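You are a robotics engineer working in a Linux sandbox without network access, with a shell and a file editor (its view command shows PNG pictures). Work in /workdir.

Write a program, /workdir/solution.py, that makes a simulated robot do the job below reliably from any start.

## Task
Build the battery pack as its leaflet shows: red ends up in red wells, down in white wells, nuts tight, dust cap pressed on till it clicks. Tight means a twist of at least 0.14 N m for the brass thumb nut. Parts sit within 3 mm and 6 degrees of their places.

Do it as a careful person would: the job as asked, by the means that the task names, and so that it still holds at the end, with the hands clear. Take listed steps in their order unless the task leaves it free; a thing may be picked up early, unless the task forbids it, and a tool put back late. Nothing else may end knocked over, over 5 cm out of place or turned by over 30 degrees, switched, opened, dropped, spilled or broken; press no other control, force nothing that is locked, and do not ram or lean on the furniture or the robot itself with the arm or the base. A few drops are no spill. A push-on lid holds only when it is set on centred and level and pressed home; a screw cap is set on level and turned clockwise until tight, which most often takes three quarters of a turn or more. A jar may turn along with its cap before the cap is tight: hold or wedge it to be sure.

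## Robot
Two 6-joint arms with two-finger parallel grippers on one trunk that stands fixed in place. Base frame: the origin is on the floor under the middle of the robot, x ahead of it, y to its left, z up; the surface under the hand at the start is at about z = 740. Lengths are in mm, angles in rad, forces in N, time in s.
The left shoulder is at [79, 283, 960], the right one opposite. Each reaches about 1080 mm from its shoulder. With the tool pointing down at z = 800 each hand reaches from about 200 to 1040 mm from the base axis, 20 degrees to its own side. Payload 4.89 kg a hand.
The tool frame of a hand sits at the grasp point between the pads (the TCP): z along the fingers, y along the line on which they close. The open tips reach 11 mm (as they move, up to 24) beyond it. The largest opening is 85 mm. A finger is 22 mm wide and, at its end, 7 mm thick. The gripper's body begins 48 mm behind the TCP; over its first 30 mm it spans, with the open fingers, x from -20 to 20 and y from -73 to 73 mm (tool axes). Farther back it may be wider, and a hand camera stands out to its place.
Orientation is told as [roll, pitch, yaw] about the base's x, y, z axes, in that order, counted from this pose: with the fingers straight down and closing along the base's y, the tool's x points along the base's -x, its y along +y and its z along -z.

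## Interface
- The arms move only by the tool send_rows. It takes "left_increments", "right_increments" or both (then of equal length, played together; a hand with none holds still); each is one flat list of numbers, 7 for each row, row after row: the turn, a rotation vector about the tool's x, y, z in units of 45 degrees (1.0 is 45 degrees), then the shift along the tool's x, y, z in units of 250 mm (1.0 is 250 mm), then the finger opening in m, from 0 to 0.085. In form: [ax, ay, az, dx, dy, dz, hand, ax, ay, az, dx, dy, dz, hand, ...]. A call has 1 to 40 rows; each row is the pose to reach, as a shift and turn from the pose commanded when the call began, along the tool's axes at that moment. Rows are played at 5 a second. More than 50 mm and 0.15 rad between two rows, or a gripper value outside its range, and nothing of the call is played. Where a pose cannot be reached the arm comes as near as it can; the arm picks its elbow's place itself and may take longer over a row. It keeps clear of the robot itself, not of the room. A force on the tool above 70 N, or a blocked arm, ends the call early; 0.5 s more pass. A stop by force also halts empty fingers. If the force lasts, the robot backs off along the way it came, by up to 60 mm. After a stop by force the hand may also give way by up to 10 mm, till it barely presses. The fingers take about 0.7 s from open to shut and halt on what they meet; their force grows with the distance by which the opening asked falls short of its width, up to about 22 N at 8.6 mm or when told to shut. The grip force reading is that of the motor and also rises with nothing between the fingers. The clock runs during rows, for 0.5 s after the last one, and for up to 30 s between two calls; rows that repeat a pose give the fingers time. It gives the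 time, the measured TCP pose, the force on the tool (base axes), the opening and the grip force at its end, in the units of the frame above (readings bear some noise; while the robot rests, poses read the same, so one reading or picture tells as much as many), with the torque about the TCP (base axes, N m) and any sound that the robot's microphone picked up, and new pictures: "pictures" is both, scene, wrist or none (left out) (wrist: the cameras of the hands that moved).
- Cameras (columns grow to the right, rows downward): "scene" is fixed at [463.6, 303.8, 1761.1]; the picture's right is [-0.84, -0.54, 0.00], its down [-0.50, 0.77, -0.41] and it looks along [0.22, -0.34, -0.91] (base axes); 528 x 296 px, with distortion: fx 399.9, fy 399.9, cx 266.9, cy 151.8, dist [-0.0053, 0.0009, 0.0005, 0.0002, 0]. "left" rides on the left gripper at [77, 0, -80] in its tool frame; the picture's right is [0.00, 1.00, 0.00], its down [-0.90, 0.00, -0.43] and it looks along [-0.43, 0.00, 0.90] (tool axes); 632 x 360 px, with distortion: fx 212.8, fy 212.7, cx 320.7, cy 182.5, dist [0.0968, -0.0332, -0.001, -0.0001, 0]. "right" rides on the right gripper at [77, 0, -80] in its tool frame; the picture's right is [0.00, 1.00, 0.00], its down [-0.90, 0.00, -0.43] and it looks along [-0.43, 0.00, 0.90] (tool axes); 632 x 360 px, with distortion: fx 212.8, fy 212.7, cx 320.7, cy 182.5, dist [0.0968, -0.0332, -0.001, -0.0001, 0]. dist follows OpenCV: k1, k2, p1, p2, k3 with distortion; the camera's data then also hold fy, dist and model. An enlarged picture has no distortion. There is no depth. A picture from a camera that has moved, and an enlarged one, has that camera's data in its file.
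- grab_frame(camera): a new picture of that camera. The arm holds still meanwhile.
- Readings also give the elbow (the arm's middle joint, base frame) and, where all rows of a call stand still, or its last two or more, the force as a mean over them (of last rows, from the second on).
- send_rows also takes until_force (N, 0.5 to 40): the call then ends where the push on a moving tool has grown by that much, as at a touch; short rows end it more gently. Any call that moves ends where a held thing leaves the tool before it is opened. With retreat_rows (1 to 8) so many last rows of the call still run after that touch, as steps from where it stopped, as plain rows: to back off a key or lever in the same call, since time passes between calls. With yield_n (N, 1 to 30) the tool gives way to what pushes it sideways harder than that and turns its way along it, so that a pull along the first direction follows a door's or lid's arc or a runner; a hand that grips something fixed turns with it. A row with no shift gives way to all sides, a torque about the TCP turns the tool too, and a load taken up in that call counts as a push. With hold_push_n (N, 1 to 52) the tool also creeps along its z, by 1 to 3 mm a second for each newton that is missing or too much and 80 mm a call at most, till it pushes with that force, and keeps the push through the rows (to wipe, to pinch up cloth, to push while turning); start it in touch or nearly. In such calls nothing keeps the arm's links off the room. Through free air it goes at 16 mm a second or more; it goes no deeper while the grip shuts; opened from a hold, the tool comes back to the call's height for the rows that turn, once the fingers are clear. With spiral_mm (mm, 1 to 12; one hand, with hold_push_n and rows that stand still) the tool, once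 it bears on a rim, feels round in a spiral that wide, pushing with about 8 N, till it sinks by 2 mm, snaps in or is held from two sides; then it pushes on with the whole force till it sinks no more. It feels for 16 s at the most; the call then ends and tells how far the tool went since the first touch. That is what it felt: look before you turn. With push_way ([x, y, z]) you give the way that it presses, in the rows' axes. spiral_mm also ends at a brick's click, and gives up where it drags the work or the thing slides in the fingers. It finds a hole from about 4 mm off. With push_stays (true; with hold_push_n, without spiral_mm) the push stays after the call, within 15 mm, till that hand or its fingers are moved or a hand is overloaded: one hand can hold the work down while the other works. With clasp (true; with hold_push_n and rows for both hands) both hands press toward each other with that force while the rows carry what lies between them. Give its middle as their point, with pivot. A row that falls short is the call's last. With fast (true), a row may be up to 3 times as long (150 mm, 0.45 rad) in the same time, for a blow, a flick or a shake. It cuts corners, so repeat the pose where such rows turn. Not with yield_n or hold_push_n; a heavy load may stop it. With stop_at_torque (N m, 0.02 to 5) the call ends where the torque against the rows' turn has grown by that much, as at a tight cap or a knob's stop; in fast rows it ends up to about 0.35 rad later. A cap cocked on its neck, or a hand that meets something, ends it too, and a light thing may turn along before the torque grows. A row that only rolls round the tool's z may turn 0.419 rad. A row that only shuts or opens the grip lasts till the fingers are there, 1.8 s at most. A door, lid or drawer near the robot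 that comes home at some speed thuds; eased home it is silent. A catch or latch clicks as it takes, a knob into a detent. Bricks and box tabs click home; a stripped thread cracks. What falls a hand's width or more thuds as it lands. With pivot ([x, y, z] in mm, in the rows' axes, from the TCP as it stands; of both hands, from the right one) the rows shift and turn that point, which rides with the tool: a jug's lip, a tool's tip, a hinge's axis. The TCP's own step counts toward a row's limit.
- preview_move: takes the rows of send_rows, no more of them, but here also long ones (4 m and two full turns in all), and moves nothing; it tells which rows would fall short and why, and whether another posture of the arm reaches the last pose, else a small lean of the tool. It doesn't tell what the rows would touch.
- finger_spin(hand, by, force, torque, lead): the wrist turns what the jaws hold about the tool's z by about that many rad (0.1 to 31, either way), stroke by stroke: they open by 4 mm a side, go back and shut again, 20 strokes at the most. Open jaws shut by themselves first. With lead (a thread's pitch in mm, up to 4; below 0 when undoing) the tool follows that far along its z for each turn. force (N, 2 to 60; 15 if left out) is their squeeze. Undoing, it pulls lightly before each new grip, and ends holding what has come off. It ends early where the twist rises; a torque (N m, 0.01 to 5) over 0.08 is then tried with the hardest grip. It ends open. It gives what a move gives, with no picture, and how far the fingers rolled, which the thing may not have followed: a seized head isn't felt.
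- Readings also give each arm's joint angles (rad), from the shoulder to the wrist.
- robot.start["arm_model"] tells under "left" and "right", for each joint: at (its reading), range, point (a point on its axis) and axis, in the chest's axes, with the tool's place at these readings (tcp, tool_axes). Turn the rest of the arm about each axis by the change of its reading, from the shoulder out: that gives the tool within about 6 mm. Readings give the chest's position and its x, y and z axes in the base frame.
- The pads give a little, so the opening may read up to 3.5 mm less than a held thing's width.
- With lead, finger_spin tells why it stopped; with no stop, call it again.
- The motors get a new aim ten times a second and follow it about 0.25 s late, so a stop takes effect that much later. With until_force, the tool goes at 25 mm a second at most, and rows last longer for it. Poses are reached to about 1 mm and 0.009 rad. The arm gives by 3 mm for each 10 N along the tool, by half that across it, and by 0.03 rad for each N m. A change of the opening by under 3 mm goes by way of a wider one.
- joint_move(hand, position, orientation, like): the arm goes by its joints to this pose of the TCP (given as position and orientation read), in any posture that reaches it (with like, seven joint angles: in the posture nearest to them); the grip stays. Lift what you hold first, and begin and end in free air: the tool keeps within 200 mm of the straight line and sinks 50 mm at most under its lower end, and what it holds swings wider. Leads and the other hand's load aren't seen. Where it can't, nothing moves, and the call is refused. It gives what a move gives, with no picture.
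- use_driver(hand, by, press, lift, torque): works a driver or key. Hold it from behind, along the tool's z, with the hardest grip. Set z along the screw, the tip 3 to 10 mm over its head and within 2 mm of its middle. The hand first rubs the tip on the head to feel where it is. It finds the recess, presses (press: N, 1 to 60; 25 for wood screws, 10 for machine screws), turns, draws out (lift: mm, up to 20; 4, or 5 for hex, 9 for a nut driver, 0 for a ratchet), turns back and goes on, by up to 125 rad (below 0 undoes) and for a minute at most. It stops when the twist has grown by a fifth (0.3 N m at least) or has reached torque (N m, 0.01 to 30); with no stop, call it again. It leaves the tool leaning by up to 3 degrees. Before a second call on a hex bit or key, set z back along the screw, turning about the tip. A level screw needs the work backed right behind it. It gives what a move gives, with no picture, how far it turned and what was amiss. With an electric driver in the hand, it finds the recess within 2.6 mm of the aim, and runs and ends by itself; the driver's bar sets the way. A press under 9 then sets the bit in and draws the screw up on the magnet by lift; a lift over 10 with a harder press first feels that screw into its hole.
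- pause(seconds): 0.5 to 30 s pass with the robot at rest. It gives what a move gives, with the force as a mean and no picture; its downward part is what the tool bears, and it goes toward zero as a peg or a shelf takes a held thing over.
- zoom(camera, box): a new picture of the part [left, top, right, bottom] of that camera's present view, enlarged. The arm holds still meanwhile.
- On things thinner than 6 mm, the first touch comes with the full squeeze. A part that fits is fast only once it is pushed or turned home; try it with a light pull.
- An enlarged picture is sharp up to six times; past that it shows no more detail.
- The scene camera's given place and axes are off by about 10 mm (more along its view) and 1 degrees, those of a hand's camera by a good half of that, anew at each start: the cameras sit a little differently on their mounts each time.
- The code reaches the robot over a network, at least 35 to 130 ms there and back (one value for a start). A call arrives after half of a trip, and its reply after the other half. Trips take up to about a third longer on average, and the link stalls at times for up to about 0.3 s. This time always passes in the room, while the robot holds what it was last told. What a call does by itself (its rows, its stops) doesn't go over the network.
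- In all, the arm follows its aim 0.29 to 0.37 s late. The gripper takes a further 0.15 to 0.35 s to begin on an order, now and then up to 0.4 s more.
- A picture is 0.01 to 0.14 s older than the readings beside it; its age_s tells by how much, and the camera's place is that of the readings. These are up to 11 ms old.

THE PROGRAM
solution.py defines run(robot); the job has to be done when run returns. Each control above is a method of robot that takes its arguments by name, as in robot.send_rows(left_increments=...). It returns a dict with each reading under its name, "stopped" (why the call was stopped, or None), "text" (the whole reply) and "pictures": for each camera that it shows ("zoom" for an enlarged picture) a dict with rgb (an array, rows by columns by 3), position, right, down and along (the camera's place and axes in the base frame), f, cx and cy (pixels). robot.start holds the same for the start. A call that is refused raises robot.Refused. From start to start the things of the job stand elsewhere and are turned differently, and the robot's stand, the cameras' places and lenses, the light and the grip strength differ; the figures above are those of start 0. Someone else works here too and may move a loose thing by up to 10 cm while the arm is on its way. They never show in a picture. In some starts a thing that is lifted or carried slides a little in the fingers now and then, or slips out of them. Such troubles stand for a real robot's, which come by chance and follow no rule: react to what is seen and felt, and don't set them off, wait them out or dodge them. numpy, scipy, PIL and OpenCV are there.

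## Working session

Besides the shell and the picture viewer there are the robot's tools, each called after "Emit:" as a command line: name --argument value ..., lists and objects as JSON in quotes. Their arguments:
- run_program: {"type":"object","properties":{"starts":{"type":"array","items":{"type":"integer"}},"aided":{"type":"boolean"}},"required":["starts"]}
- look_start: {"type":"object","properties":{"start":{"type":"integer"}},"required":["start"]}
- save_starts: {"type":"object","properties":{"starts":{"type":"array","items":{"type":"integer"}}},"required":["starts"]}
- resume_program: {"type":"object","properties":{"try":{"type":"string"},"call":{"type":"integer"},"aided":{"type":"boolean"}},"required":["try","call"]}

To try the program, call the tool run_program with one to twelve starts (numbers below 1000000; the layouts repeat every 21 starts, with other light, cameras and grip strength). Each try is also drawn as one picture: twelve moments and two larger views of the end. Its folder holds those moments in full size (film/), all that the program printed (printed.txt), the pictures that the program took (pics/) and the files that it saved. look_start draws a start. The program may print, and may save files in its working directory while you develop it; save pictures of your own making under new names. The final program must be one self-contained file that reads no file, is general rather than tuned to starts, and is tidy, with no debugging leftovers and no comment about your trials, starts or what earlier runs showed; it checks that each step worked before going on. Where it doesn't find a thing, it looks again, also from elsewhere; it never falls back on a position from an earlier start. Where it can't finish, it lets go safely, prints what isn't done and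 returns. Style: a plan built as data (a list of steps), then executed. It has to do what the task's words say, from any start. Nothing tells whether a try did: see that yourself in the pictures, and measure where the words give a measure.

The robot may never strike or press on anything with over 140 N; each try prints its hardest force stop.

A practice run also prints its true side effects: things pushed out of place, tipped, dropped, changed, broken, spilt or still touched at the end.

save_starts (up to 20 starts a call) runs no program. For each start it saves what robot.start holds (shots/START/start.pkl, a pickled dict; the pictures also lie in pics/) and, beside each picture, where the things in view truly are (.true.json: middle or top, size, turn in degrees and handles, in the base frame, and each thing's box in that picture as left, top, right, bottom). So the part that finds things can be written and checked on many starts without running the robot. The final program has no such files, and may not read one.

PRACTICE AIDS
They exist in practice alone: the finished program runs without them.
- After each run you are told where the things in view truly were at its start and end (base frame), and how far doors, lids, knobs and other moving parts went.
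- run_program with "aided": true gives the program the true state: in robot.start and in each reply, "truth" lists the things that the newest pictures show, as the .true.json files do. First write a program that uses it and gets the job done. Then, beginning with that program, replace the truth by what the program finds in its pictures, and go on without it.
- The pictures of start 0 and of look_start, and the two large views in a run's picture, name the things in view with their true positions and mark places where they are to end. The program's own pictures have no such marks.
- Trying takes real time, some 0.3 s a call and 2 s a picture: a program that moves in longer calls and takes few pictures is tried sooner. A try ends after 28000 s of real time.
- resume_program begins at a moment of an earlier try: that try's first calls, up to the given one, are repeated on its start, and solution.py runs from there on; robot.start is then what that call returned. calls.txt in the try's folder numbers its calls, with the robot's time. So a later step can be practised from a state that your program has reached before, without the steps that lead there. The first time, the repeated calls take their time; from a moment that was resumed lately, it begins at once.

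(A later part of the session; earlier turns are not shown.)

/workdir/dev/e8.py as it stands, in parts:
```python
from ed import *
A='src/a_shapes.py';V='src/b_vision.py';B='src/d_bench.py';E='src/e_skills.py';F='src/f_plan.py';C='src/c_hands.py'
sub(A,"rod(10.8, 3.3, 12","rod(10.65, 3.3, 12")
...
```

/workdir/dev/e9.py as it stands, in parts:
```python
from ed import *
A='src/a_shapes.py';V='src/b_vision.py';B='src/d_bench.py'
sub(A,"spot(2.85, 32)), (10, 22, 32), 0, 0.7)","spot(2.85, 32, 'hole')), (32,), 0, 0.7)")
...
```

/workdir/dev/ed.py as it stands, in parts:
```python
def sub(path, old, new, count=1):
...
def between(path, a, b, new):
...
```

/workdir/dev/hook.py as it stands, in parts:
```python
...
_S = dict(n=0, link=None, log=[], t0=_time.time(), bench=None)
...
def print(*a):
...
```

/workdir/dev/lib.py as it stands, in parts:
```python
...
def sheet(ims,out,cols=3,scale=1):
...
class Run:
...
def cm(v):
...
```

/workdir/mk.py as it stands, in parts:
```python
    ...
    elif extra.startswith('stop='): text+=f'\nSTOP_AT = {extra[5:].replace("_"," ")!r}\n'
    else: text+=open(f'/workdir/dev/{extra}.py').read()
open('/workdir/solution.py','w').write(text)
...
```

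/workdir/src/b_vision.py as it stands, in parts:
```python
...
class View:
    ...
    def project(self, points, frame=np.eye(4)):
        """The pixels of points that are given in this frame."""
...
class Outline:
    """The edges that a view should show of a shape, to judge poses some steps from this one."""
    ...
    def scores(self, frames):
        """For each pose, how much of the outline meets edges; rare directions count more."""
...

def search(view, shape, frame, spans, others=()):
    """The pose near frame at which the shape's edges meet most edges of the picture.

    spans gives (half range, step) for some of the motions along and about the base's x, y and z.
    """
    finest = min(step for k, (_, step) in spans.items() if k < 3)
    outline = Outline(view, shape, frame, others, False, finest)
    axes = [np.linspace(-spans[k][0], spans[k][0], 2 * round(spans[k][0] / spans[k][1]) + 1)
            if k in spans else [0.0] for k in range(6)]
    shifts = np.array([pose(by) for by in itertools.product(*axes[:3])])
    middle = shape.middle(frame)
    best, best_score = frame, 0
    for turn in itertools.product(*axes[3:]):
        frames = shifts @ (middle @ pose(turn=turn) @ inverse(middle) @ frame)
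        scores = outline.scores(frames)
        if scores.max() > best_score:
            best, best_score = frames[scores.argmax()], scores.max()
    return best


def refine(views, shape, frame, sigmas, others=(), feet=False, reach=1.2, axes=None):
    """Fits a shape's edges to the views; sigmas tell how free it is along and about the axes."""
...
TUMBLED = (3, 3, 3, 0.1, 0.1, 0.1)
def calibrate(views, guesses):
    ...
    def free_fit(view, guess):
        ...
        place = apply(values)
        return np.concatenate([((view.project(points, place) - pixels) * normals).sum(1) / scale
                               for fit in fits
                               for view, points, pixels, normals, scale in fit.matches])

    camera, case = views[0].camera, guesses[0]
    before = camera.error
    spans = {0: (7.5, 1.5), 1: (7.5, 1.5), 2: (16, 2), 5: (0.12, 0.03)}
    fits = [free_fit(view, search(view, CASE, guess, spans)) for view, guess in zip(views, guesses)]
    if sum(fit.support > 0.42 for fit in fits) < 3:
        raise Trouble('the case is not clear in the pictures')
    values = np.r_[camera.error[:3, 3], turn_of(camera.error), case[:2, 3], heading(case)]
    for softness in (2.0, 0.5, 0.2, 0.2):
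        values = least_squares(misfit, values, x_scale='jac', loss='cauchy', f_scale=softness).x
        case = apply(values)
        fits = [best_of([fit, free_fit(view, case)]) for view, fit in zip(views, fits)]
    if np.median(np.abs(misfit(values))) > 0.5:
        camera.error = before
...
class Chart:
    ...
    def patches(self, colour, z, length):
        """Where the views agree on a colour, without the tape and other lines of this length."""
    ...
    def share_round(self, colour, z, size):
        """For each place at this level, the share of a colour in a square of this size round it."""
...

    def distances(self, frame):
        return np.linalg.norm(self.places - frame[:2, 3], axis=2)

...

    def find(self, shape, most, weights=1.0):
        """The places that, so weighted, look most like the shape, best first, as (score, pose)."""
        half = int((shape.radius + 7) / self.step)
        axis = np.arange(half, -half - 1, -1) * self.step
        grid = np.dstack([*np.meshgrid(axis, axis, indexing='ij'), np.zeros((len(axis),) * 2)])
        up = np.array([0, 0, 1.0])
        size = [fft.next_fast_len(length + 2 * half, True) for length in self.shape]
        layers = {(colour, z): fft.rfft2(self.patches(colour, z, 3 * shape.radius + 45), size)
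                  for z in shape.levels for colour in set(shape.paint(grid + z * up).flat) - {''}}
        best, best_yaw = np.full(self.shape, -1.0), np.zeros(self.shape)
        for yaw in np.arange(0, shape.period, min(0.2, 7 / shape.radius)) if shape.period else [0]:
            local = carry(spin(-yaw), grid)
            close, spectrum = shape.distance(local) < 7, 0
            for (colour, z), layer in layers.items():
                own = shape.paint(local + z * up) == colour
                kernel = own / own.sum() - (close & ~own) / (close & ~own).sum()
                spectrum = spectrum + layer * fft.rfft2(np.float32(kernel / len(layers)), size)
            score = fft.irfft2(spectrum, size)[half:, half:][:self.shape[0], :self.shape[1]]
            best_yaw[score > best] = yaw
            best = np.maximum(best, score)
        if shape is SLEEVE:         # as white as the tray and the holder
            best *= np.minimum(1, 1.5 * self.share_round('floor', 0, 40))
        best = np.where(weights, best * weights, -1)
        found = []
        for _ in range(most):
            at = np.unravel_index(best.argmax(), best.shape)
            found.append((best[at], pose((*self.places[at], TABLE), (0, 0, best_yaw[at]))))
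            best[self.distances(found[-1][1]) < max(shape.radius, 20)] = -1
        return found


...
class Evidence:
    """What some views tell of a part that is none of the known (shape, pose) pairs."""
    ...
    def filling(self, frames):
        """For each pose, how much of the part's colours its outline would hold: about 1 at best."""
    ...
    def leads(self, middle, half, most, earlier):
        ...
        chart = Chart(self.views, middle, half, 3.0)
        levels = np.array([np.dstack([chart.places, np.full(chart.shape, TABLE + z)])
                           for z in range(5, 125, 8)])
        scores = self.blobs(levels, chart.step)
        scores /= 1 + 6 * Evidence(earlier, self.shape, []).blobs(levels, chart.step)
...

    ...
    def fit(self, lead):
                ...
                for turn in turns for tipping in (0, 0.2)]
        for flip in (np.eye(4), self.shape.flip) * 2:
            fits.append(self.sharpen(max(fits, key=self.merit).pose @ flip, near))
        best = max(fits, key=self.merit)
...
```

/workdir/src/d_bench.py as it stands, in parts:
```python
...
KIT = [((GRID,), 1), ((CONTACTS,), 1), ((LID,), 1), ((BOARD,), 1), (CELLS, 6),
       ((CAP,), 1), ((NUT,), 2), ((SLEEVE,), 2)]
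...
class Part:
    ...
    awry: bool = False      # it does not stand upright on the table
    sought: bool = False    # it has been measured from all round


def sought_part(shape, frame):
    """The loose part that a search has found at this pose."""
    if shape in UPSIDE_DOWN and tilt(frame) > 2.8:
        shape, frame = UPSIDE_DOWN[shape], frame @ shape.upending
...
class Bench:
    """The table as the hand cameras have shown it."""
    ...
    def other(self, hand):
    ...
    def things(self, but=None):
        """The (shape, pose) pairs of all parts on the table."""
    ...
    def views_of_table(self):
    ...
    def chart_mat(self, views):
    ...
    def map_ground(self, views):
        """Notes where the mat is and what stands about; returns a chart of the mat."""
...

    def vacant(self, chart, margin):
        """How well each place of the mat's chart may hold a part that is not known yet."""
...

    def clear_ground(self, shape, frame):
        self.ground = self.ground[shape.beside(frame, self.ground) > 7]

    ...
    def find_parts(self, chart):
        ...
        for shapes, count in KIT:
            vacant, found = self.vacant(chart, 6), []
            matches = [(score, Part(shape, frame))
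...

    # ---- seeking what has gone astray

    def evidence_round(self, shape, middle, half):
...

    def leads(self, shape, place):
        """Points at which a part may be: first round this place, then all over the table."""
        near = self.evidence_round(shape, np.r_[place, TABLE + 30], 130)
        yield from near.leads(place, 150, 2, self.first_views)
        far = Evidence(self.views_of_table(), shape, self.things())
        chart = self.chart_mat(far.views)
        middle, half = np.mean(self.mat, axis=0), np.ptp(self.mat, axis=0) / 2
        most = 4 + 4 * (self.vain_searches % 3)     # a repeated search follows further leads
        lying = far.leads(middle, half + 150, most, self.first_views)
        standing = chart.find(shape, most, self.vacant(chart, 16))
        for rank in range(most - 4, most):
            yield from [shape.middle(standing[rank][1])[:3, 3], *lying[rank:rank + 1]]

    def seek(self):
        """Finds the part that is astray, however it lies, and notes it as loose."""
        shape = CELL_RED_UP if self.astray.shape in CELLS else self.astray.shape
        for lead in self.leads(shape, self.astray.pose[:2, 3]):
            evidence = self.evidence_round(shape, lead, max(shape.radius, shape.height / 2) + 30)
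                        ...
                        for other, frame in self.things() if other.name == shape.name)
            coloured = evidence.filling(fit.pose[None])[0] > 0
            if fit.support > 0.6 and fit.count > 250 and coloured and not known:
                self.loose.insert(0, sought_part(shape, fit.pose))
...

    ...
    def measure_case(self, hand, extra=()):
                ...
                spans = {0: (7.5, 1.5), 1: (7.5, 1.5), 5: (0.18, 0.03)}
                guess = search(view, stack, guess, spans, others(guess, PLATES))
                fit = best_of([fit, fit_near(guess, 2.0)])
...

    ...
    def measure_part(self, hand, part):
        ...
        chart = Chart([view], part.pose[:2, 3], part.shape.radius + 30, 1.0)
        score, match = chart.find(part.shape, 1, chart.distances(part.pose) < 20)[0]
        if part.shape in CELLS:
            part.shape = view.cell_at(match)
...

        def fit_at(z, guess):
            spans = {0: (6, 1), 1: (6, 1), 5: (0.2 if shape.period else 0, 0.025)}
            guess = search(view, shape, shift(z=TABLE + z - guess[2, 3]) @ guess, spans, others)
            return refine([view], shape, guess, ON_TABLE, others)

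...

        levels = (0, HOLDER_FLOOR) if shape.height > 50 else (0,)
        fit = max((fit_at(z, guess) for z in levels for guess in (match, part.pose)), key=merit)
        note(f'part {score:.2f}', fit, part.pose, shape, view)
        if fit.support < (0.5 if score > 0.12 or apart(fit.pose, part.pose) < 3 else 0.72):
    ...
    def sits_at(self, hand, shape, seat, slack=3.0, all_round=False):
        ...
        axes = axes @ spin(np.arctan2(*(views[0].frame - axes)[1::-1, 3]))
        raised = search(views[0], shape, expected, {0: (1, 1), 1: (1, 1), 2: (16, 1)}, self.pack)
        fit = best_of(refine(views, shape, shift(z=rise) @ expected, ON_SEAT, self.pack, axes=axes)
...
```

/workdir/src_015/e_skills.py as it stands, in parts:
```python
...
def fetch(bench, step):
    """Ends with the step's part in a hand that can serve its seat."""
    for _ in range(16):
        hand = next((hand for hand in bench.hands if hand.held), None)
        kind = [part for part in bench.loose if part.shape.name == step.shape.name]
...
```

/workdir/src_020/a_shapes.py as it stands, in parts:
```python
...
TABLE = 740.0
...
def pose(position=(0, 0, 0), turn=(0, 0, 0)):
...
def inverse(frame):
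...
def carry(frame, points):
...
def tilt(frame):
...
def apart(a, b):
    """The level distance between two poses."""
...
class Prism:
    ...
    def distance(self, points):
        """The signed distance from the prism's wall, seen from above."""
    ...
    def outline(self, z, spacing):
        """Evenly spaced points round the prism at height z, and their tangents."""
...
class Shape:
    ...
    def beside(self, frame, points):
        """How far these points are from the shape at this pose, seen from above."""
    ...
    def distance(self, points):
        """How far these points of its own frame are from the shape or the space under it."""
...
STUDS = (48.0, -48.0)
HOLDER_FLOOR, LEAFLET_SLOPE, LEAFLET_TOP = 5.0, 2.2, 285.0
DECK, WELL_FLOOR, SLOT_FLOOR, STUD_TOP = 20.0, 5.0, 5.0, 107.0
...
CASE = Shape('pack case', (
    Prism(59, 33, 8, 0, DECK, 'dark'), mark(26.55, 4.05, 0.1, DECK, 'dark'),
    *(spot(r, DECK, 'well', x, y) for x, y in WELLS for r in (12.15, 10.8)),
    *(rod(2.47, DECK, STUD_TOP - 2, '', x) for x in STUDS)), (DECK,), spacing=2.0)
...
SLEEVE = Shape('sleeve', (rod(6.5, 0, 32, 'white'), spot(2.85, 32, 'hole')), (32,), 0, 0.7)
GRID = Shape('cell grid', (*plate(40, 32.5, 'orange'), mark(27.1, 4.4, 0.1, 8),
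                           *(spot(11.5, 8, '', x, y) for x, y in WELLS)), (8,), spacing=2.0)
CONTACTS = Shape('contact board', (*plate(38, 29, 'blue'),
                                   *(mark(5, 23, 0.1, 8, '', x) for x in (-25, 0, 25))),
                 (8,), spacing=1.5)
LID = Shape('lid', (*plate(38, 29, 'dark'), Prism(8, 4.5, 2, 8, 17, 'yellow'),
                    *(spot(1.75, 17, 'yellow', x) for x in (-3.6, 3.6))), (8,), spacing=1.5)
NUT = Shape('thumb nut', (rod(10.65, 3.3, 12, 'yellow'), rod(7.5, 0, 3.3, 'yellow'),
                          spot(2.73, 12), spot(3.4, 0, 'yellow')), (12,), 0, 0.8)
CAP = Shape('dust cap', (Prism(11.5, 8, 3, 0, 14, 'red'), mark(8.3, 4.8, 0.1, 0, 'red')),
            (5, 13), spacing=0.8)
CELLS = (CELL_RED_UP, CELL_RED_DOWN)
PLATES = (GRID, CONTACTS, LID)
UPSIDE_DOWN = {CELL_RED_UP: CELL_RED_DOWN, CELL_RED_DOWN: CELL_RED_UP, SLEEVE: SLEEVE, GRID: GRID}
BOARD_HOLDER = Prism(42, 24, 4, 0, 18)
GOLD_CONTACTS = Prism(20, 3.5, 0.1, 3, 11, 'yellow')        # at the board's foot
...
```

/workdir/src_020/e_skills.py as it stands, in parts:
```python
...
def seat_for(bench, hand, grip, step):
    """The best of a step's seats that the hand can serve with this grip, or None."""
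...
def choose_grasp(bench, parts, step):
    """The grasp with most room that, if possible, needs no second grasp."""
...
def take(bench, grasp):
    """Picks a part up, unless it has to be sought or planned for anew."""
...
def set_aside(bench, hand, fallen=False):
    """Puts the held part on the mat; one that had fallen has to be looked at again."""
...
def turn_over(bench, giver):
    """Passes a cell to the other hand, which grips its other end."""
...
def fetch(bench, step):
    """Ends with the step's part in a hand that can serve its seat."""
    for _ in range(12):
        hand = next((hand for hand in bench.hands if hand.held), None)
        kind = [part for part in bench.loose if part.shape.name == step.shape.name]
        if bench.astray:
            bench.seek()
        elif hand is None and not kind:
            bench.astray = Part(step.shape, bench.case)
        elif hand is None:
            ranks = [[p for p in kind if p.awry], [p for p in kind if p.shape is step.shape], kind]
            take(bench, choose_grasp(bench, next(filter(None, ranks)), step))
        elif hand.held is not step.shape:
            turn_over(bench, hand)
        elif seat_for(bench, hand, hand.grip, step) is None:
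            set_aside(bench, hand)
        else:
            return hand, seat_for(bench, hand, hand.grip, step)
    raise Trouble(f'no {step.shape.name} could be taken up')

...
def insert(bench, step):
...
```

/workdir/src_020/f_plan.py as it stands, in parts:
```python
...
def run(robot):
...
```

View /workdir/v/a.png

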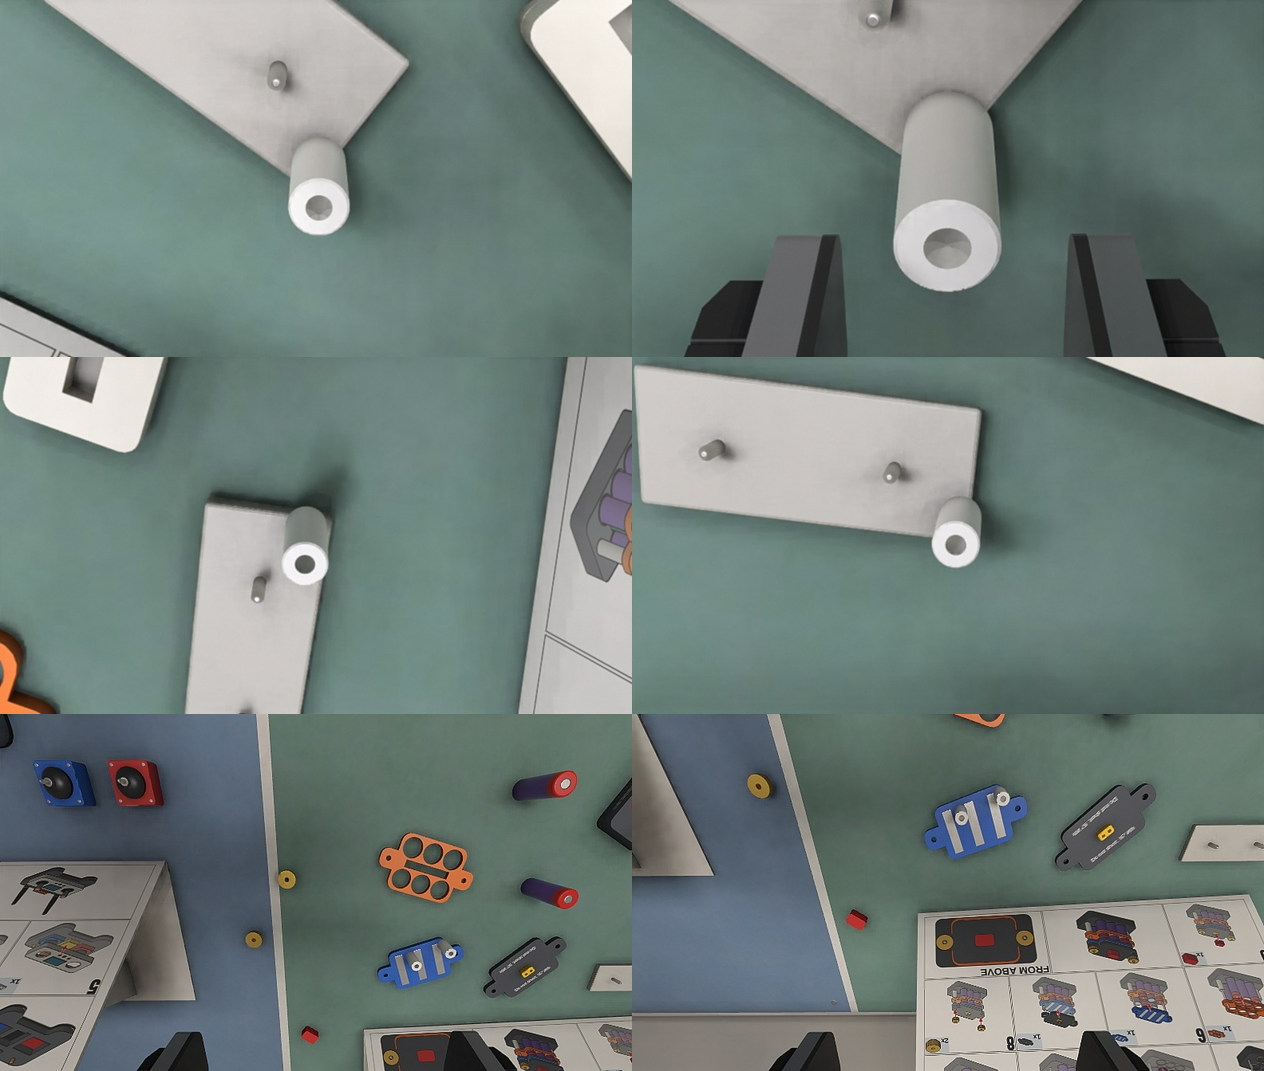

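```bash
cd /workdir; cp -r src src_021; grep -n "search(" src/*.py; cd dev; cat > /tmp/e4.py <<'E'
import sys; sys.path.insert(0,'/workdir/dev')
from ed import *
B,D,E_,A='src/b_vision.py','src/d_bench.py','src/e_skills.py','src/a_shapes.py'
sub(A,"HOLDER_FLOOR, LEAFLET_SLOPE, LEAFLET_TOP = 5.0, 2.2, 285.0","HOLDER_FLOOR, PLATE_TOP, LEAFLET_SLOPE, LEAFLET_TOP = 5.0, 8.0, 2.2, 285.0")
sub(A,"PLATES = (GRID, CONTACTS, LID)\n","PLATES = (GRID, CONTACTS, LID)\nSMALL_PARTS = (SLEEVE, NUT, CAP)        # these may stand on a plate or on the peg stand\n")
# search over several views
sub(B,'''def search(view, shape, frame, spans, others=()):
    """The pose near frame at which the shape's edges meet most edges of the picture.''','''def search(views, shape, frame, spans, others=()):
    """The pose near frame at which the shape's edges meet most edges of the views.''')
sub(B,"    outline = Outline(view, shape, frame, others, False, finest)\n","    outlines = [Outline(view, shape, frame, others, False, finest) for view in views]\n")
sub(B,"        scores = outline.scores(frames)\n","        scores = sum(outline.scores(frames) for outline in outlines)\n")
sub(B,"    fits = [free_fit(view, search(view, CASE, guess, spans)) for view, guess in zip(views, guesses)]\n",
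"    fits = [free_fit(view, search([view], CASE, guess, spans))\n            for view, guess in zip(views, guesses)]\n")
sub(D,"search(view, stack,","search([view], stack,")
sub(D,"search(view, shape, shift","search([view], shape, shift")
sub(D,"        raised = search(views[0], shape, expected, {0: (1, 1), 1: (1, 1), 2: (16, 1)}, self.pack)","        raised = search(views[:1], shape, expected, {0: (1, 1), 1: (1, 1), 2: (16, 1)}, self.pack)")
# levels in find
sub(B,'''    def find(self, shape, most, weights=1.0):
        """The places that, so weighted, look most like the shape, best first, as (score, pose)."""''','''    def find(self, shape, most, weights=1.0, foot=0.0):
        """The places that, so weighted, look most like the shape, best first, as (score, pose)."""''')
sub(B,"""        layers = {(colour, z): fft.rfft2(self.patches(colour, z, 3 * shape.radius + 45), size)
""","""        layers = {(colour, z): fft.rfft2(self.patches(colour, foot + z, too_long), size)
""")
sub(B,"        up = np.array([0, 0, 1.0])\n","        up, too_long = np.array([0, 0, 1.0]), 3 * shape.radius + 45\n")
sub(B,"""            best *= np.minimum(1, 1.5 * self.share_round('floor', 0, 40))""","""            best *= np.minimum(1, 1.5 * (1 - self.share_round('white', foot, 40)))""")
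sub(B,"pose((*self.places[at], TABLE), (0, 0, best_yaw[at]))))","pose((*self.places[at], TABLE + foot), (0, 0, best_yaw[at]))))")
sub(B,"""        for flip in (np.eye(4), self.shape.flip) * 2:
""","""        spans = {0: (9, 1.5), 1: (9, 1.5), 2: (10, 2)}
        upright = search(self.views, self.shape, pose((*lead[:2], TABLE + 10)), spans, near)
        fits.append(refine(self.views, self.shape, upright, TUMBLED, near, True))
        for flip in (np.eye(4), self.shape.flip) * 2:
""")
between(D,"    def vacant(self, chart, margin):","    def clear_ground",'''    def standing(self, chart, shapes, margin):
        """What looks like an upright part that is not known yet, best first, as (score, part)."""
        matches, found = [], []
        for foot in (0, PLATE_TOP) if shapes[0] in SMALL_PARTS else (0,):
            vacant = np.all([shape.beside(frame, chart.places) > margin
                             for shape, frame in self.things()
                             if not (foot and shape in PLATES)], axis=0)
            matches += [(score, Part(shape, frame)) for shape in shapes
                        for score, frame in chart.find(shape, 12, self.likely * vacant, foot)]
        for score, part in sorted(matches, key=lambda match: -match[0]):
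            if all(apart(part.pose, other.pose) > 15 for _, other in found):
                found.append((score, part))
        return found

''')
between(D,"            vacant, found = self.vacant(chart, 6), []","    # ---- seeking",'''            best = self.standing(chart, shapes, 6)[:count]
            self.loose += [part for score, part in best if score > 0.1]

''')
between(D,"    def leads(self, shape, place):","    def seek",'''    def leads(self, shape, place):
        """Points at which a part may be: first round this place, then all over the table."""
        def upright(views, least):
            found = self.standing(self.chart_mat(views), CELLS if shape in CELLS else [shape], 12)
            return [shape.middle(part.pose)[:3, 3] for score, part in found if score > least]

        near = self.evidence_round(shape, np.r_[place, TABLE + 30], 130)
        yield from upright(near.views, 0.35)[:1]
        yield from near.leads(place, 150, 2, self.first_views)
        far = Evidence(self.views_of_table(), shape, self.things())
        most = 4 + 4 * (self.vain_searches % 3)     # a repeated search follows further leads
        middle, half = np.mean(self.mat, axis=0), np.ptp(self.mat, axis=0) / 2
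        kinds = upright(far.views, 0), far.leads(middle, half + 150, most, self.first_views)
        for rank, kind in itertools.product(range(most - 4, most), kinds):
            yield from kind[rank:rank + 1]

''')
sub(D,"""        score, match = chart.find(part.shape, 1, chart.distances(part.pose) < 20)[0]
""","""        close, foot = chart.distances(part.pose) < 20, part.pose[2, 3] - TABLE
        score, match = chart.find(part.shape, 1, close, foot)[0]
""")
sub(D,"""        levels = (0, HOLDER_FLOOR) if shape.height > 50 else (0,)
        fit = max((fit_at(z, guess) for z in levels for guess in (match, part.pose)), key=merit)
""","""        feet = {0, PLATE_TOP if shape in SMALL_PARTS else 0 if shape in PLATES else HOLDER_FLOOR}
        fit = max((fit_at(z, guess) for z in feet for guess in (match, part.pose)), key=merit)
""")
E
python3 /tmp/e4.py; cat > n8.py <<'E'
"""offline survey margins with the present code"""
from lib import *
cv2.setNumThreads(1)
def job(run):
    R=Run(run); N=12 if run>='021' else 10
    first=20-6 if run=='020_start10' else 0
    views=[R[i] for i in range(first,first+N)]
    b=Bench.__new__(Bench);b.fitted=[];b.loose=[]
    n=[i for i,e in enumerate(R.L) if e['known']][0]
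    b.case=R.L[n]['known'][0][1]
    chart=b.map_ground(views)
    old=R.L[n]['known']
    out=run[-11:]+': '
    for shapes,count in KIT:
        found=b.standing(chart,shapes,6)
        b.loose+=[p for s,p in found[:count] if s>0.1]
        new=''.join('!' for s,p in found[:count] if min([apart(p.pose,f) for nm,f in old if globals()[nm].name==p.shape.name],default=99)>8)
        up=''.join('^' for s,p in found[:count] if p.pose[2,3]>742)
        if shapes[0] in SMALL_PARTS or new: out+=f"{shapes[0].name.split()[-1][:5]} {found[count-1][0]:.2f}/{found[count][0]:.2f}{new}{up} "
    return out
if __name__=='__main__':
    from multiprocessing import Pool
    for o in Pool(2).map(job,sys.argv[1:]): print(o)
E
export OMP_NUM_THREADS=1; time python3 n8.py $(cd ../runs; ls -d 018* 019_start[25] 020* 021*)
```

```text
src/b_vision.py:232:def search(view, shape, frame, spans, others=()):
src/b_vision.py:324:    fits = [free_fit(view, search(view, CASE, guess, spans)) for view, guess in zip(views, guesses)]
src/d_bench.py:278:                guess = search(view, stack, guess, spans, others(guess, PLATES))
src/d_bench.py:306:            guess = search(view, shape, shift(z=TABLE + z - guess[2, 3]) @ guess, spans, others)
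src/d_bench.py:344:        raised = search(views[0], shape, expected, {0: (1, 1), 1: (1, 1), 2: (16, 1)}, self.pack)
018_start0: cap 0.78/0.08 nut 0.80/0.45 sleev 0.80/0.16 
018_start1: cap 0.76/0.07 nut 0.79/0.40 sleev 0.79/0.13 
018_start3: cap 0.84/0.22 nut 0.69/0.51 sleev 0.74/0.11 
018_start6: cap 0.79/0.12 nut 0.78/0.52 sleev 0.81/0.19 
018_start7: cap 0.76/0.06 nut 0.80/0.46 sleev 0.74/0.13 
018_start8: cap 0.77/0.18 nut 0.77/0.52 sleev 0.74/0.21! 
018_start9: cap 0.81/0.11 nut 0.82/0.49 sleev 0.58/0.12 
019_start2: cap 0.80/0.17 nut 0.53/0.50 sleev 0.80/0.15 
019_start5: cap 0.81/0.06 nut 0.80/0.52 sleev 0.61/0.14 
020_start10: cap 0.78/0.08 nut 0.75/0.47 sleev 0.82/0.18 
020_start11: cap 0.79/0.17 nut 0.76/0.49 sleev 0.72/0.12 
020_start12: cap 0.83/0.12 nut 0.48/0.23!^ sleev 0.16/0.16! 
020_start13: cap 0.77/0.08 nut 0.78/0.46 sleev 0.60/0.14! 
020_start4: cap 0.80/0.04 nut 0.48/0.43!^ sleev 0.80/0.16 
020_start8: cap 0.78/0.18 nut 0.79/0.54 sleev 0.80/0.22 
021_start14: cap 0.79/0.09 nut 0.80/0.56 sleev 0.73/0.15 
021_start15: cap 0.71/0.20 nut 0.77/0.46 sleev 0.52/0.24^ 
021_start16: cap 0.79/0.17 nut 0.76/0.50 sleev 0.71/0.18 
021_start17: cap 0.85/0.07 nut 0.59/0.49 sleev 0.81/0.12 
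021_start18: cap 0.76/0.16 nut 0.72/0.41 sleev 0.85/0.10 
021_start19: cap 0.72/0.14 nut 0.71/0.42 sleev 0.61/0.13!!^^ 
021_start20: cap 0.79/0.13 nut 0.72/0.45 sleev 0.72/0.11 
real	2m2.623s
user	2m10.675s
sys	1m26.930s
```

```bash
cd /workdir/dev; cat > /tmp/e5.py <<'E'
import sys; sys.path.insert(0,'/workdir/dev')
from ed import *
B,D,E_,A='src/b_vision.py','src/d_bench.py','src/e_skills.py','src/a_shapes.py'
sub(D,"""            vacant = np.all([shape.beside(frame, chart.places) > margin
                             for shape, frame in self.things()
                             if not (foot and shape in PLATES)], axis=0)
""","""            points = chart.points(foot + margin + 1)
            vacant = np.all([shape.distance(carry(inverse(frame), points)) > margin
                             for shape, frame in self.things()], axis=0)
""")
sub(B,"""    def distances(self, frame):
        return np.linalg.norm(self.places""","""    def points(self, z):
        return np.dstack([self.places, np.full(self.shape, TABLE + z)])

    def distances(self, frame):
        return np.linalg.norm(self.places""")
sub(B,"""        levels = np.array([np.dstack([chart.places, np.full(chart.shape, TABLE + z)])
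                           for z in range(5, 125, 8)])
""","""        levels = np.array([chart.points(z) for z in range(5, 125, 8)])
""")
E
python3 /tmp/e5.py; grep -n "survey\|seek\|grasp.*sleeve" ../runs/020_start12/log.txt | cut -c1-420;  grep -n "survey\|seek\|grasp.*sleeve" ../runs/018_start8/log.txt | cut -c1-420
```

```text
3: 108.4 c60 survey [('cell gr', 674, -48), ('contact', 762, 98), ('lid', 788, -56), ('monitor', 780, 322), ('cell', 592, -32), ('cell', 500, 104), ('cell', 516, -12), ('cell', 558, 110), ('cell', 526, 354), ('cell', 506, 282), ('dust ca', 616, -204), ('thumb n', 812, -278), ('thumb n', 496, 40), ('sleeve', 684, 236), ('sleeve', 798, 140)]
99: 495.9 c270 grasp left sleeve at [684. 236.] cost 0.1 yaw -0.00 lean 0 w 13 tilt 0.00 rise 0.0
110: 541.5 c295 grasp left sleeve at [798. 140.] cost 9.0 yaw -0.52 lean 0 w 13 tilt 0.00 rise 0.0
112: 592.4 c321 #51 v75 seek [798. 137. 745.] fill 1.03 tilt 1.59 sup 0.82/800 at [810.79 162.24 746.92] d [12.79 25.24  1.92] [ -47.85 -114.17  121.44]
113: 592.4 c321 grasp left sleeve at [810.79 162.24] cost 75.1 yaw 1.10 lean -0.8 w 13 tilt 0.81 rise 5.8
117: 700.1 c364 #53 v85 seek [496. -52. 769.] fill 0.14 tilt 3.13 sup 0.56/718 at [495.3  -51.99 772.83] d [-0.7   0.01  3.83] [-159.43  -82.63    0.2 ]
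118: 736.0 c376 #54 v89 seek [346. -58. 857.] fill 0.06 tilt 1.79 sup 0.30/387 at [277.75 -57.18 859.01] d [-68.25   0.82   2.01] [-73.63  87.52  72.77]
119: 820.5 c422 #55 v103 seek [494. -52. 756.] fill 0.17 tilt 3.14 sup 0.70/718 at [495.31 -52.2  773.17] d [ 1.31 -0.2  17.17] [  8.25 179.56  -0.18]
120: 820.5 c422 grasp right sleeve at [495.37 -52.23] cost 0.0 yaw 0.43 lean 0 w 13 tilt 0.00 rise 0.0
3: 113.4 c60 survey [('cell gr', 790, -92), ('contact', 960, -46), ('lid', 926, -298), ('monitor', 902, 392), ('cell', 1034, 418), ('cell', 924, 54), ('cell', 818, 164), ('cell', 816, 112), ('cell', 814, 352), ('cell', 750, 316), ('dust ca', 884, -84), ('thumb n', 830, 0), ('thumb n', 878, 58), ('sleeve', 904, 134), ('sleeve', 908, 360)]
92: 591.9 c310 #44 v68 seek [902. 395. 809.] fill -0.01 tilt 0.03 sup 0.77/772 at [901.87 393.09 745.68] d [ -0.13  -1.91 -63.32] [-0.08 -2.12 93.57]
93: 693.2 c356 #45 v82 seek [902. 392. 772.] fill 0.01 tilt 0.01 sup 0.74/774 at [900.84 391.23 745.02] d [ -1.16  -0.77 -26.98] [ -0.64  -0.61 -86.78]
100: 803.4 c399 #47 v92 seek [570. -20. 785.] fill -0.05 tilt 0.00 sup 0.79/807 at [577.94  -0.81 741.39] d [  7.94  19.19 -43.61] [  -0.15   -0.12 -119.39]
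101: 904.9 c446 #48 v106 seek [578.   0. 772.] fill 0.03 tilt 3.14 sup 0.80/800 at [577.29  -1.01 804.63] d [-0.71 -1.01 32.63] [155.05  90.93  -0.  ]
108:1026.7 c490 #50 v116 seek [606.9 -25.8 801. ] fill 0.13 tilt 1.57 sup 0.69/767 at [570.61  -9.23 743.57] d [-36.28  16.56 -57.43] [78.83 49.13 44.34]
118:1123.4 c532 #53 v128 seek [609.68 -43.05 753.  ] fill 0.33 tilt 1.56 sup 0.76/756 at [558.16 -27.83 743.44] d [-51.53  15.22  -9.56] [81.48 44.3  45.93]
125:1233.6 c574 #55 v138 seek [567.  -2. 769.] fill 0.17 tilt 0.00 sup 0.64/782 at [577.1   -2.85 739.83] d [ 10.1   -0.85 -29.17] [ -0.3    0.15 178.56]
139:1304.5 c602 grasp left sleeve at [904. 134.] cost 0.1 yaw -0.26 lean 0 w 13 tilt 0.00 rise 0.0
153:1357.2 c633 grasp left sleeve at [908. 360.] cost 40.5 yaw 0.26 lean 0 w 13 tilt 0.00 rise 0.0
155:1412.2 c661 #69 v159 seek [941. 414. 745.] fill 0.99 tilt 1.57 sup 0.49/726 at [952.42 414.49 741.1 ] d [11.42  0.49 -3.9 ] [56.34 76.48 56.32]
156:1460.1 c673 #70 v163 seek [845. 417. 745.] fill 0.99 tilt 1.57 sup 0.47/702 at [834.44 414.65 741.29] d [-10.56  -2.35  -3.71] [-4.51 90.04 -4.97]
157:1558.2 c716 #71 v177 seek [824.  56. 756.] fill 0.32 tilt 0.01 sup 0.87/816 at [824.91  56.69 740.35] d [  0.91   0.69 -15.65] [  0.45  -0.02 -66.93]
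160:1558.2 c716 grasp left sleeve at [824.91  56.69] cost 0.5 yaw -0.12 lean 0 w 13 tilt 0.00 rise 0.0
```

```bash
cd /workdir/dev; cat > /tmp/e6.py <<'E'
import sys; sys.path.insert(0,'/workdir/dev')
from ed import *
B,D,E_,A='src/b_vision.py','src/d_bench.py','src/e_skills.py','src/a_shapes.py'
sub(D,"""    sought: bool = False    # it has been measured from all round
""","""    sought: bool = False    # it has been measured from all round

    def stands_on(self, other):
        return (self.pose[2, 3] > other.pose[2, 3] + 6
                and other.shape.beside(other.pose, self.pose[:3, 3]) < self.shape.radius)
""")
sub(D,"""            coloured = evidence.filling(fit.pose[None])[0] > 0
""","""            coloured = evidence.filling(fit.pose[None])[0] + fit.support > 0.6
""")
sub(E_,"""        if bench.astray:
            bench.seek()
        elif hand is None and not kind:
            bench.astray = Part(step.shape, bench.case)
        elif hand is None:
            ranks = [[p for p in kind if p.awry], [p for p in kind if p.shape is step.shape], kind]
            take(bench, choose_grasp(bench, next(filter(None, ranks)), step))
        elif hand.held is not step.shape:
            turn_over(bench, hand)
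        elif seat_for(bench, hand, hand.grip, step) is None:
            set_aside(bench, hand)
""","""        if bench.astray:
            bench.seek()
        elif hand is None and not kind:
            bench.astray = Part(step.shape, bench.case)
        elif hand is None:
            on_top = [p for p in bench.loose if step.shape in PLATES and p.stands_on(kind[0])]
            ranks = [on_top, [p for p in kind if p.awry],
                     [p for p in kind if p.shape is step.shape], kind]
            take(bench, choose_grasp(bench, next(filter(None, ranks)), step))
        elif hand.held is not step.shape and hand.held.name == step.shape.name:
            turn_over(bench, hand)
        elif hand.held is not step.shape or seat_for(bench, hand, hand.grip, step) is None:
            set_aside(bench, hand)
""")
sub(E_,"""    for _ in range(12):
        hand = next(""","""    for _ in range(16):
        hand = next(""")
E
python3 /tmp/e6.py; export OMP_NUM_THREADS=1; time python3 n8.py $(cd ../runs; ls -d 018* 019_start[25] 020* 021*); time python3 n2.py 'grasp \w+ (sleeve|thumb|dust)' $(cd ../runs; ls -d 018* 019_start[25] 020* 021*)
```

```text
018_start0: cap 0.78/0.08 nut 0.80/0.15 sleev 0.80/0.16 
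018_start1: cap 0.76/0.07 nut 0.79/0.19 sleev 0.79/0.13 
018_start3: cap 0.84/0.22 nut 0.69/0.20 sleev 0.74/0.11 
018_start6: cap 0.79/0.12 nut 0.78/0.33 sleev 0.81/0.19 
018_start7: cap 0.76/0.06 nut 0.80/0.09 sleev 0.74/0.13 
018_start8: cap 0.77/0.18 nut 0.77/0.36 sleev 0.74/0.21! 
018_start9: cap 0.81/0.11 nut 0.82/0.14 sleev 0.58/0.12 
019_start2: cap 0.80/0.17 nut 0.53/0.18 sleev 0.80/0.15 
019_start5: cap 0.81/0.06 nut 0.80/0.12 sleev 0.61/0.14 
020_start10: cap 0.78/0.08 nut 0.75/0.21 sleev 0.82/0.18 
020_start11: cap 0.79/0.17 nut 0.76/0.20 sleev 0.72/0.12 
020_start12: cap 0.83/0.12 nut 0.23/0.13 sleev 0.16/0.16! 
020_start13: cap 0.77/0.08 nut 0.78/0.19 sleev 0.60/0.14! 
020_start4: cap 0.80/0.04 nut 0.43/0.25 sleev 0.80/0.16 
020_start8: cap 0.78/0.18 nut 0.79/0.34 sleev 0.80/0.22 
021_start14: cap 0.79/0.09 nut 0.80/0.21 sleev 0.73/0.15 
021_start15: cap 0.71/0.20 nut 0.77/0.21 sleev 0.52/0.24^ 
021_start16: cap 0.79/0.17 nut 0.76/0.16 sleev 0.71/0.18 
021_start17: cap 0.85/0.07 nut 0.59/0.12 sleev 0.81/0.12 
021_start18: cap 0.76/0.16 nut 0.72/0.16 sleev 0.85/0.10 
021_start19: cap 0.72/0.14 nut 0.71/0.15 sleev 0.61/0.13!!^^ 
021_start20: cap 0.79/0.13 nut 0.72/0.15 sleev 0.72/0.11 
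018_start8 #68 sleeve old 0.24 new 0.28 [-4.2 -1.   8. ] 1.1
020_start12 #50 sleeve old 0.27 new 0.31 [-0.8  5.2 -0. ] 0.5
020_start13 #55 sleeve old 0.29 new 0.2 [ 3.3 -0.8  8. ] 0.5
021_start15 #54 sleeve old 0.55 new 0.99 [-2.7 -1.7  8. ] 0.5
real	1m19.403s
user	1m45.057s
sys	0m35.055s

real	1m39.719s
user	1m0.525s
sys	0m25.003s
```

```bash
cd /workdir/dev; cat > n9.py <<'E'
from lib import *
R=Run('020_start12')
ims=[]
for i in (6,7):
    v=R[i]; u=v.project(np.array([[812,-278,752.]]))[0]
    im=v.rgb.copy(); cv2.circle(im,(int(u[0]),int(u[1])),25,(255,0,255),1); ims+=[im,cm(v)]
ims+=[R[1].rgb,R[3].rgb]
sheet(ims,'../v/a.png',2)
E
python3 n9.py
```

```text
(no output)
```

View /workdir/v/a.png

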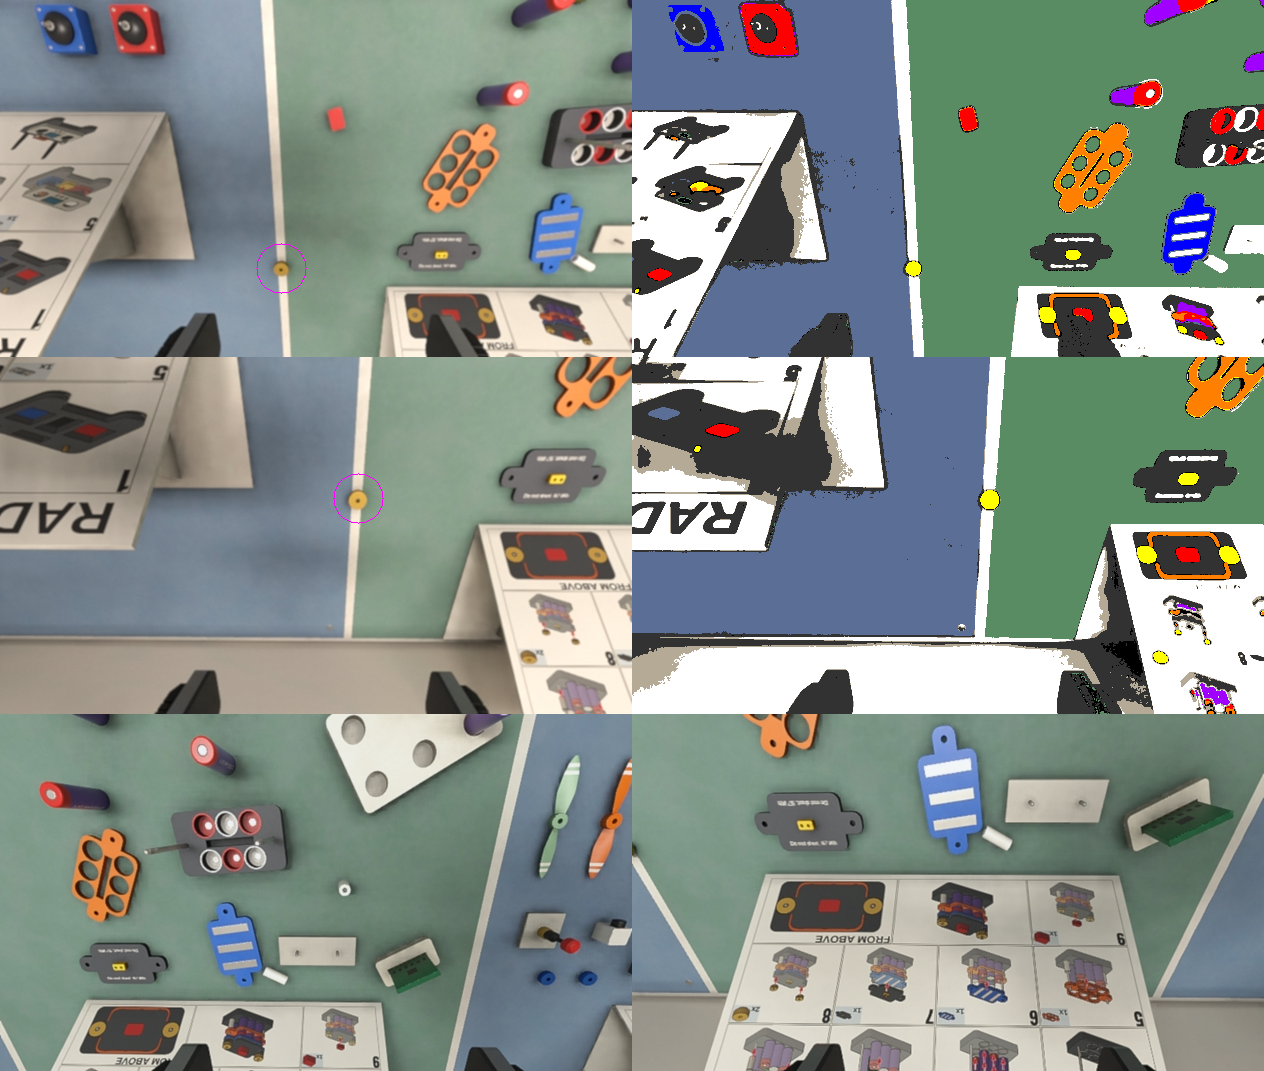

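```bash
cd /workdir/dev; cat > n10.py <<'E'
from lib import *
import re
R=Run('021_start15')
for l in open(R.dir+'/log.txt'):
    if ' seek ' in l:
        lead=np.array(re.findall(r'\[(.*?)\]',l)[0].split(),float); j=int(re.search(r' v(\d+) ',l)[1])
        if np.hypot(*(lead[:2]-(921,220)))<15 or j<135:
            known=[(globals()[n],f) for n,f in R.L[j]['known']]
            ev=Evidence([R[n] for n in range(j-3,j+1)],SLEEVE,known);f=ev.fit(lead)
            print(lead,f.pose[:3,3].round(1),f'tilt {tilt(f.pose):.2f} fill {ev.filling(f.pose[None])[0]:.2f} sup {f.support:.2f}/{f.count}',flush=True)
b=Bench.__new__(Bench);b.fitted=[];b.case=R.L[78]['known'][0][1]
b.loose=[Part(globals()[n],f) for n,f in R.L[78]['known'][1:]]
b.map_ground([R[i] for i in range(12)])
print([(round(s,2),p.pose[:3,3]) for s,p in b.standing(b.chart_mat([R[i] for i in range(75,79)]),[SLEEVE],12)[:3]])
E
export OMP_NUM_THREADS=1; python3 n10.py; cat > only.py <<'E'
_make_plan = make_plan
def make_plan(reds):
    bench = _S['bench']
    raised = [p for p in bench.loose if p.shape is SLEEVE and p.pose[2, 3] > 745]
    if len(raised) == 2: bench.loose.remove(raised[1])
    return [s for s in _make_plan(reds) if s.shape is SLEEVE]
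E
cd ..; python3 mk.py hook only
```

```text
[998.69 245.54 761.  ] [999.3 256.8 763.5] tilt 2.26 fill 0.62 sup 0.32/724
[989.69 125.54 777.  ] [1002.2  119.1  747.9] tilt 1.57 fill 0.93 sup 0.34/751
[924. 220. 756.] [921.2 219.9 780.1] tilt 3.13 fill 0.17 sup 0.84/721
[819. 415. 745.] [829.  414.9 742.3] tilt 1.57 fill 0.98 sup 0.33/725
[994. 256. 756.] [997.9 256.2 765.5] tilt 2.35 fill 0.60 sup 0.40/724
[981. 112. 777.] [1002.2  119.7  747.7] tilt 1.61 fill 0.91 sup 0.31/751
[862. 462. 756.] [866.  470.8 746.8] tilt 1.49 fill 0.72 sup 0.38/681
[948.  61. 817.] [997.8 122.5 764.8] tilt 2.15 fill 0.73 sup 0.32/584
[892. 460. 756.] [905.  496.4 746.4] tilt 1.58 fill 0.58 sup 0.51/800
[915.  10. 857.] [960.9  32.8 823.9] tilt 1.22 fill 0.16 sup 0.35/727
[926. 222. 756.] [921.3 220.2 748.1] tilt 0.01 fill 0.16 sup 0.90/820
[926. 220. 756.] [921.3 220.1 747.9] tilt 0.01 fill 0.16 sup 0.92/820
[(np.float64(0.66), array([922., 220., 748.])), (np.float64(0.28), array([1088., -130.,  740.])), (np.float64(0.26), array([874., 452., 740.]))]
2235 lines
```

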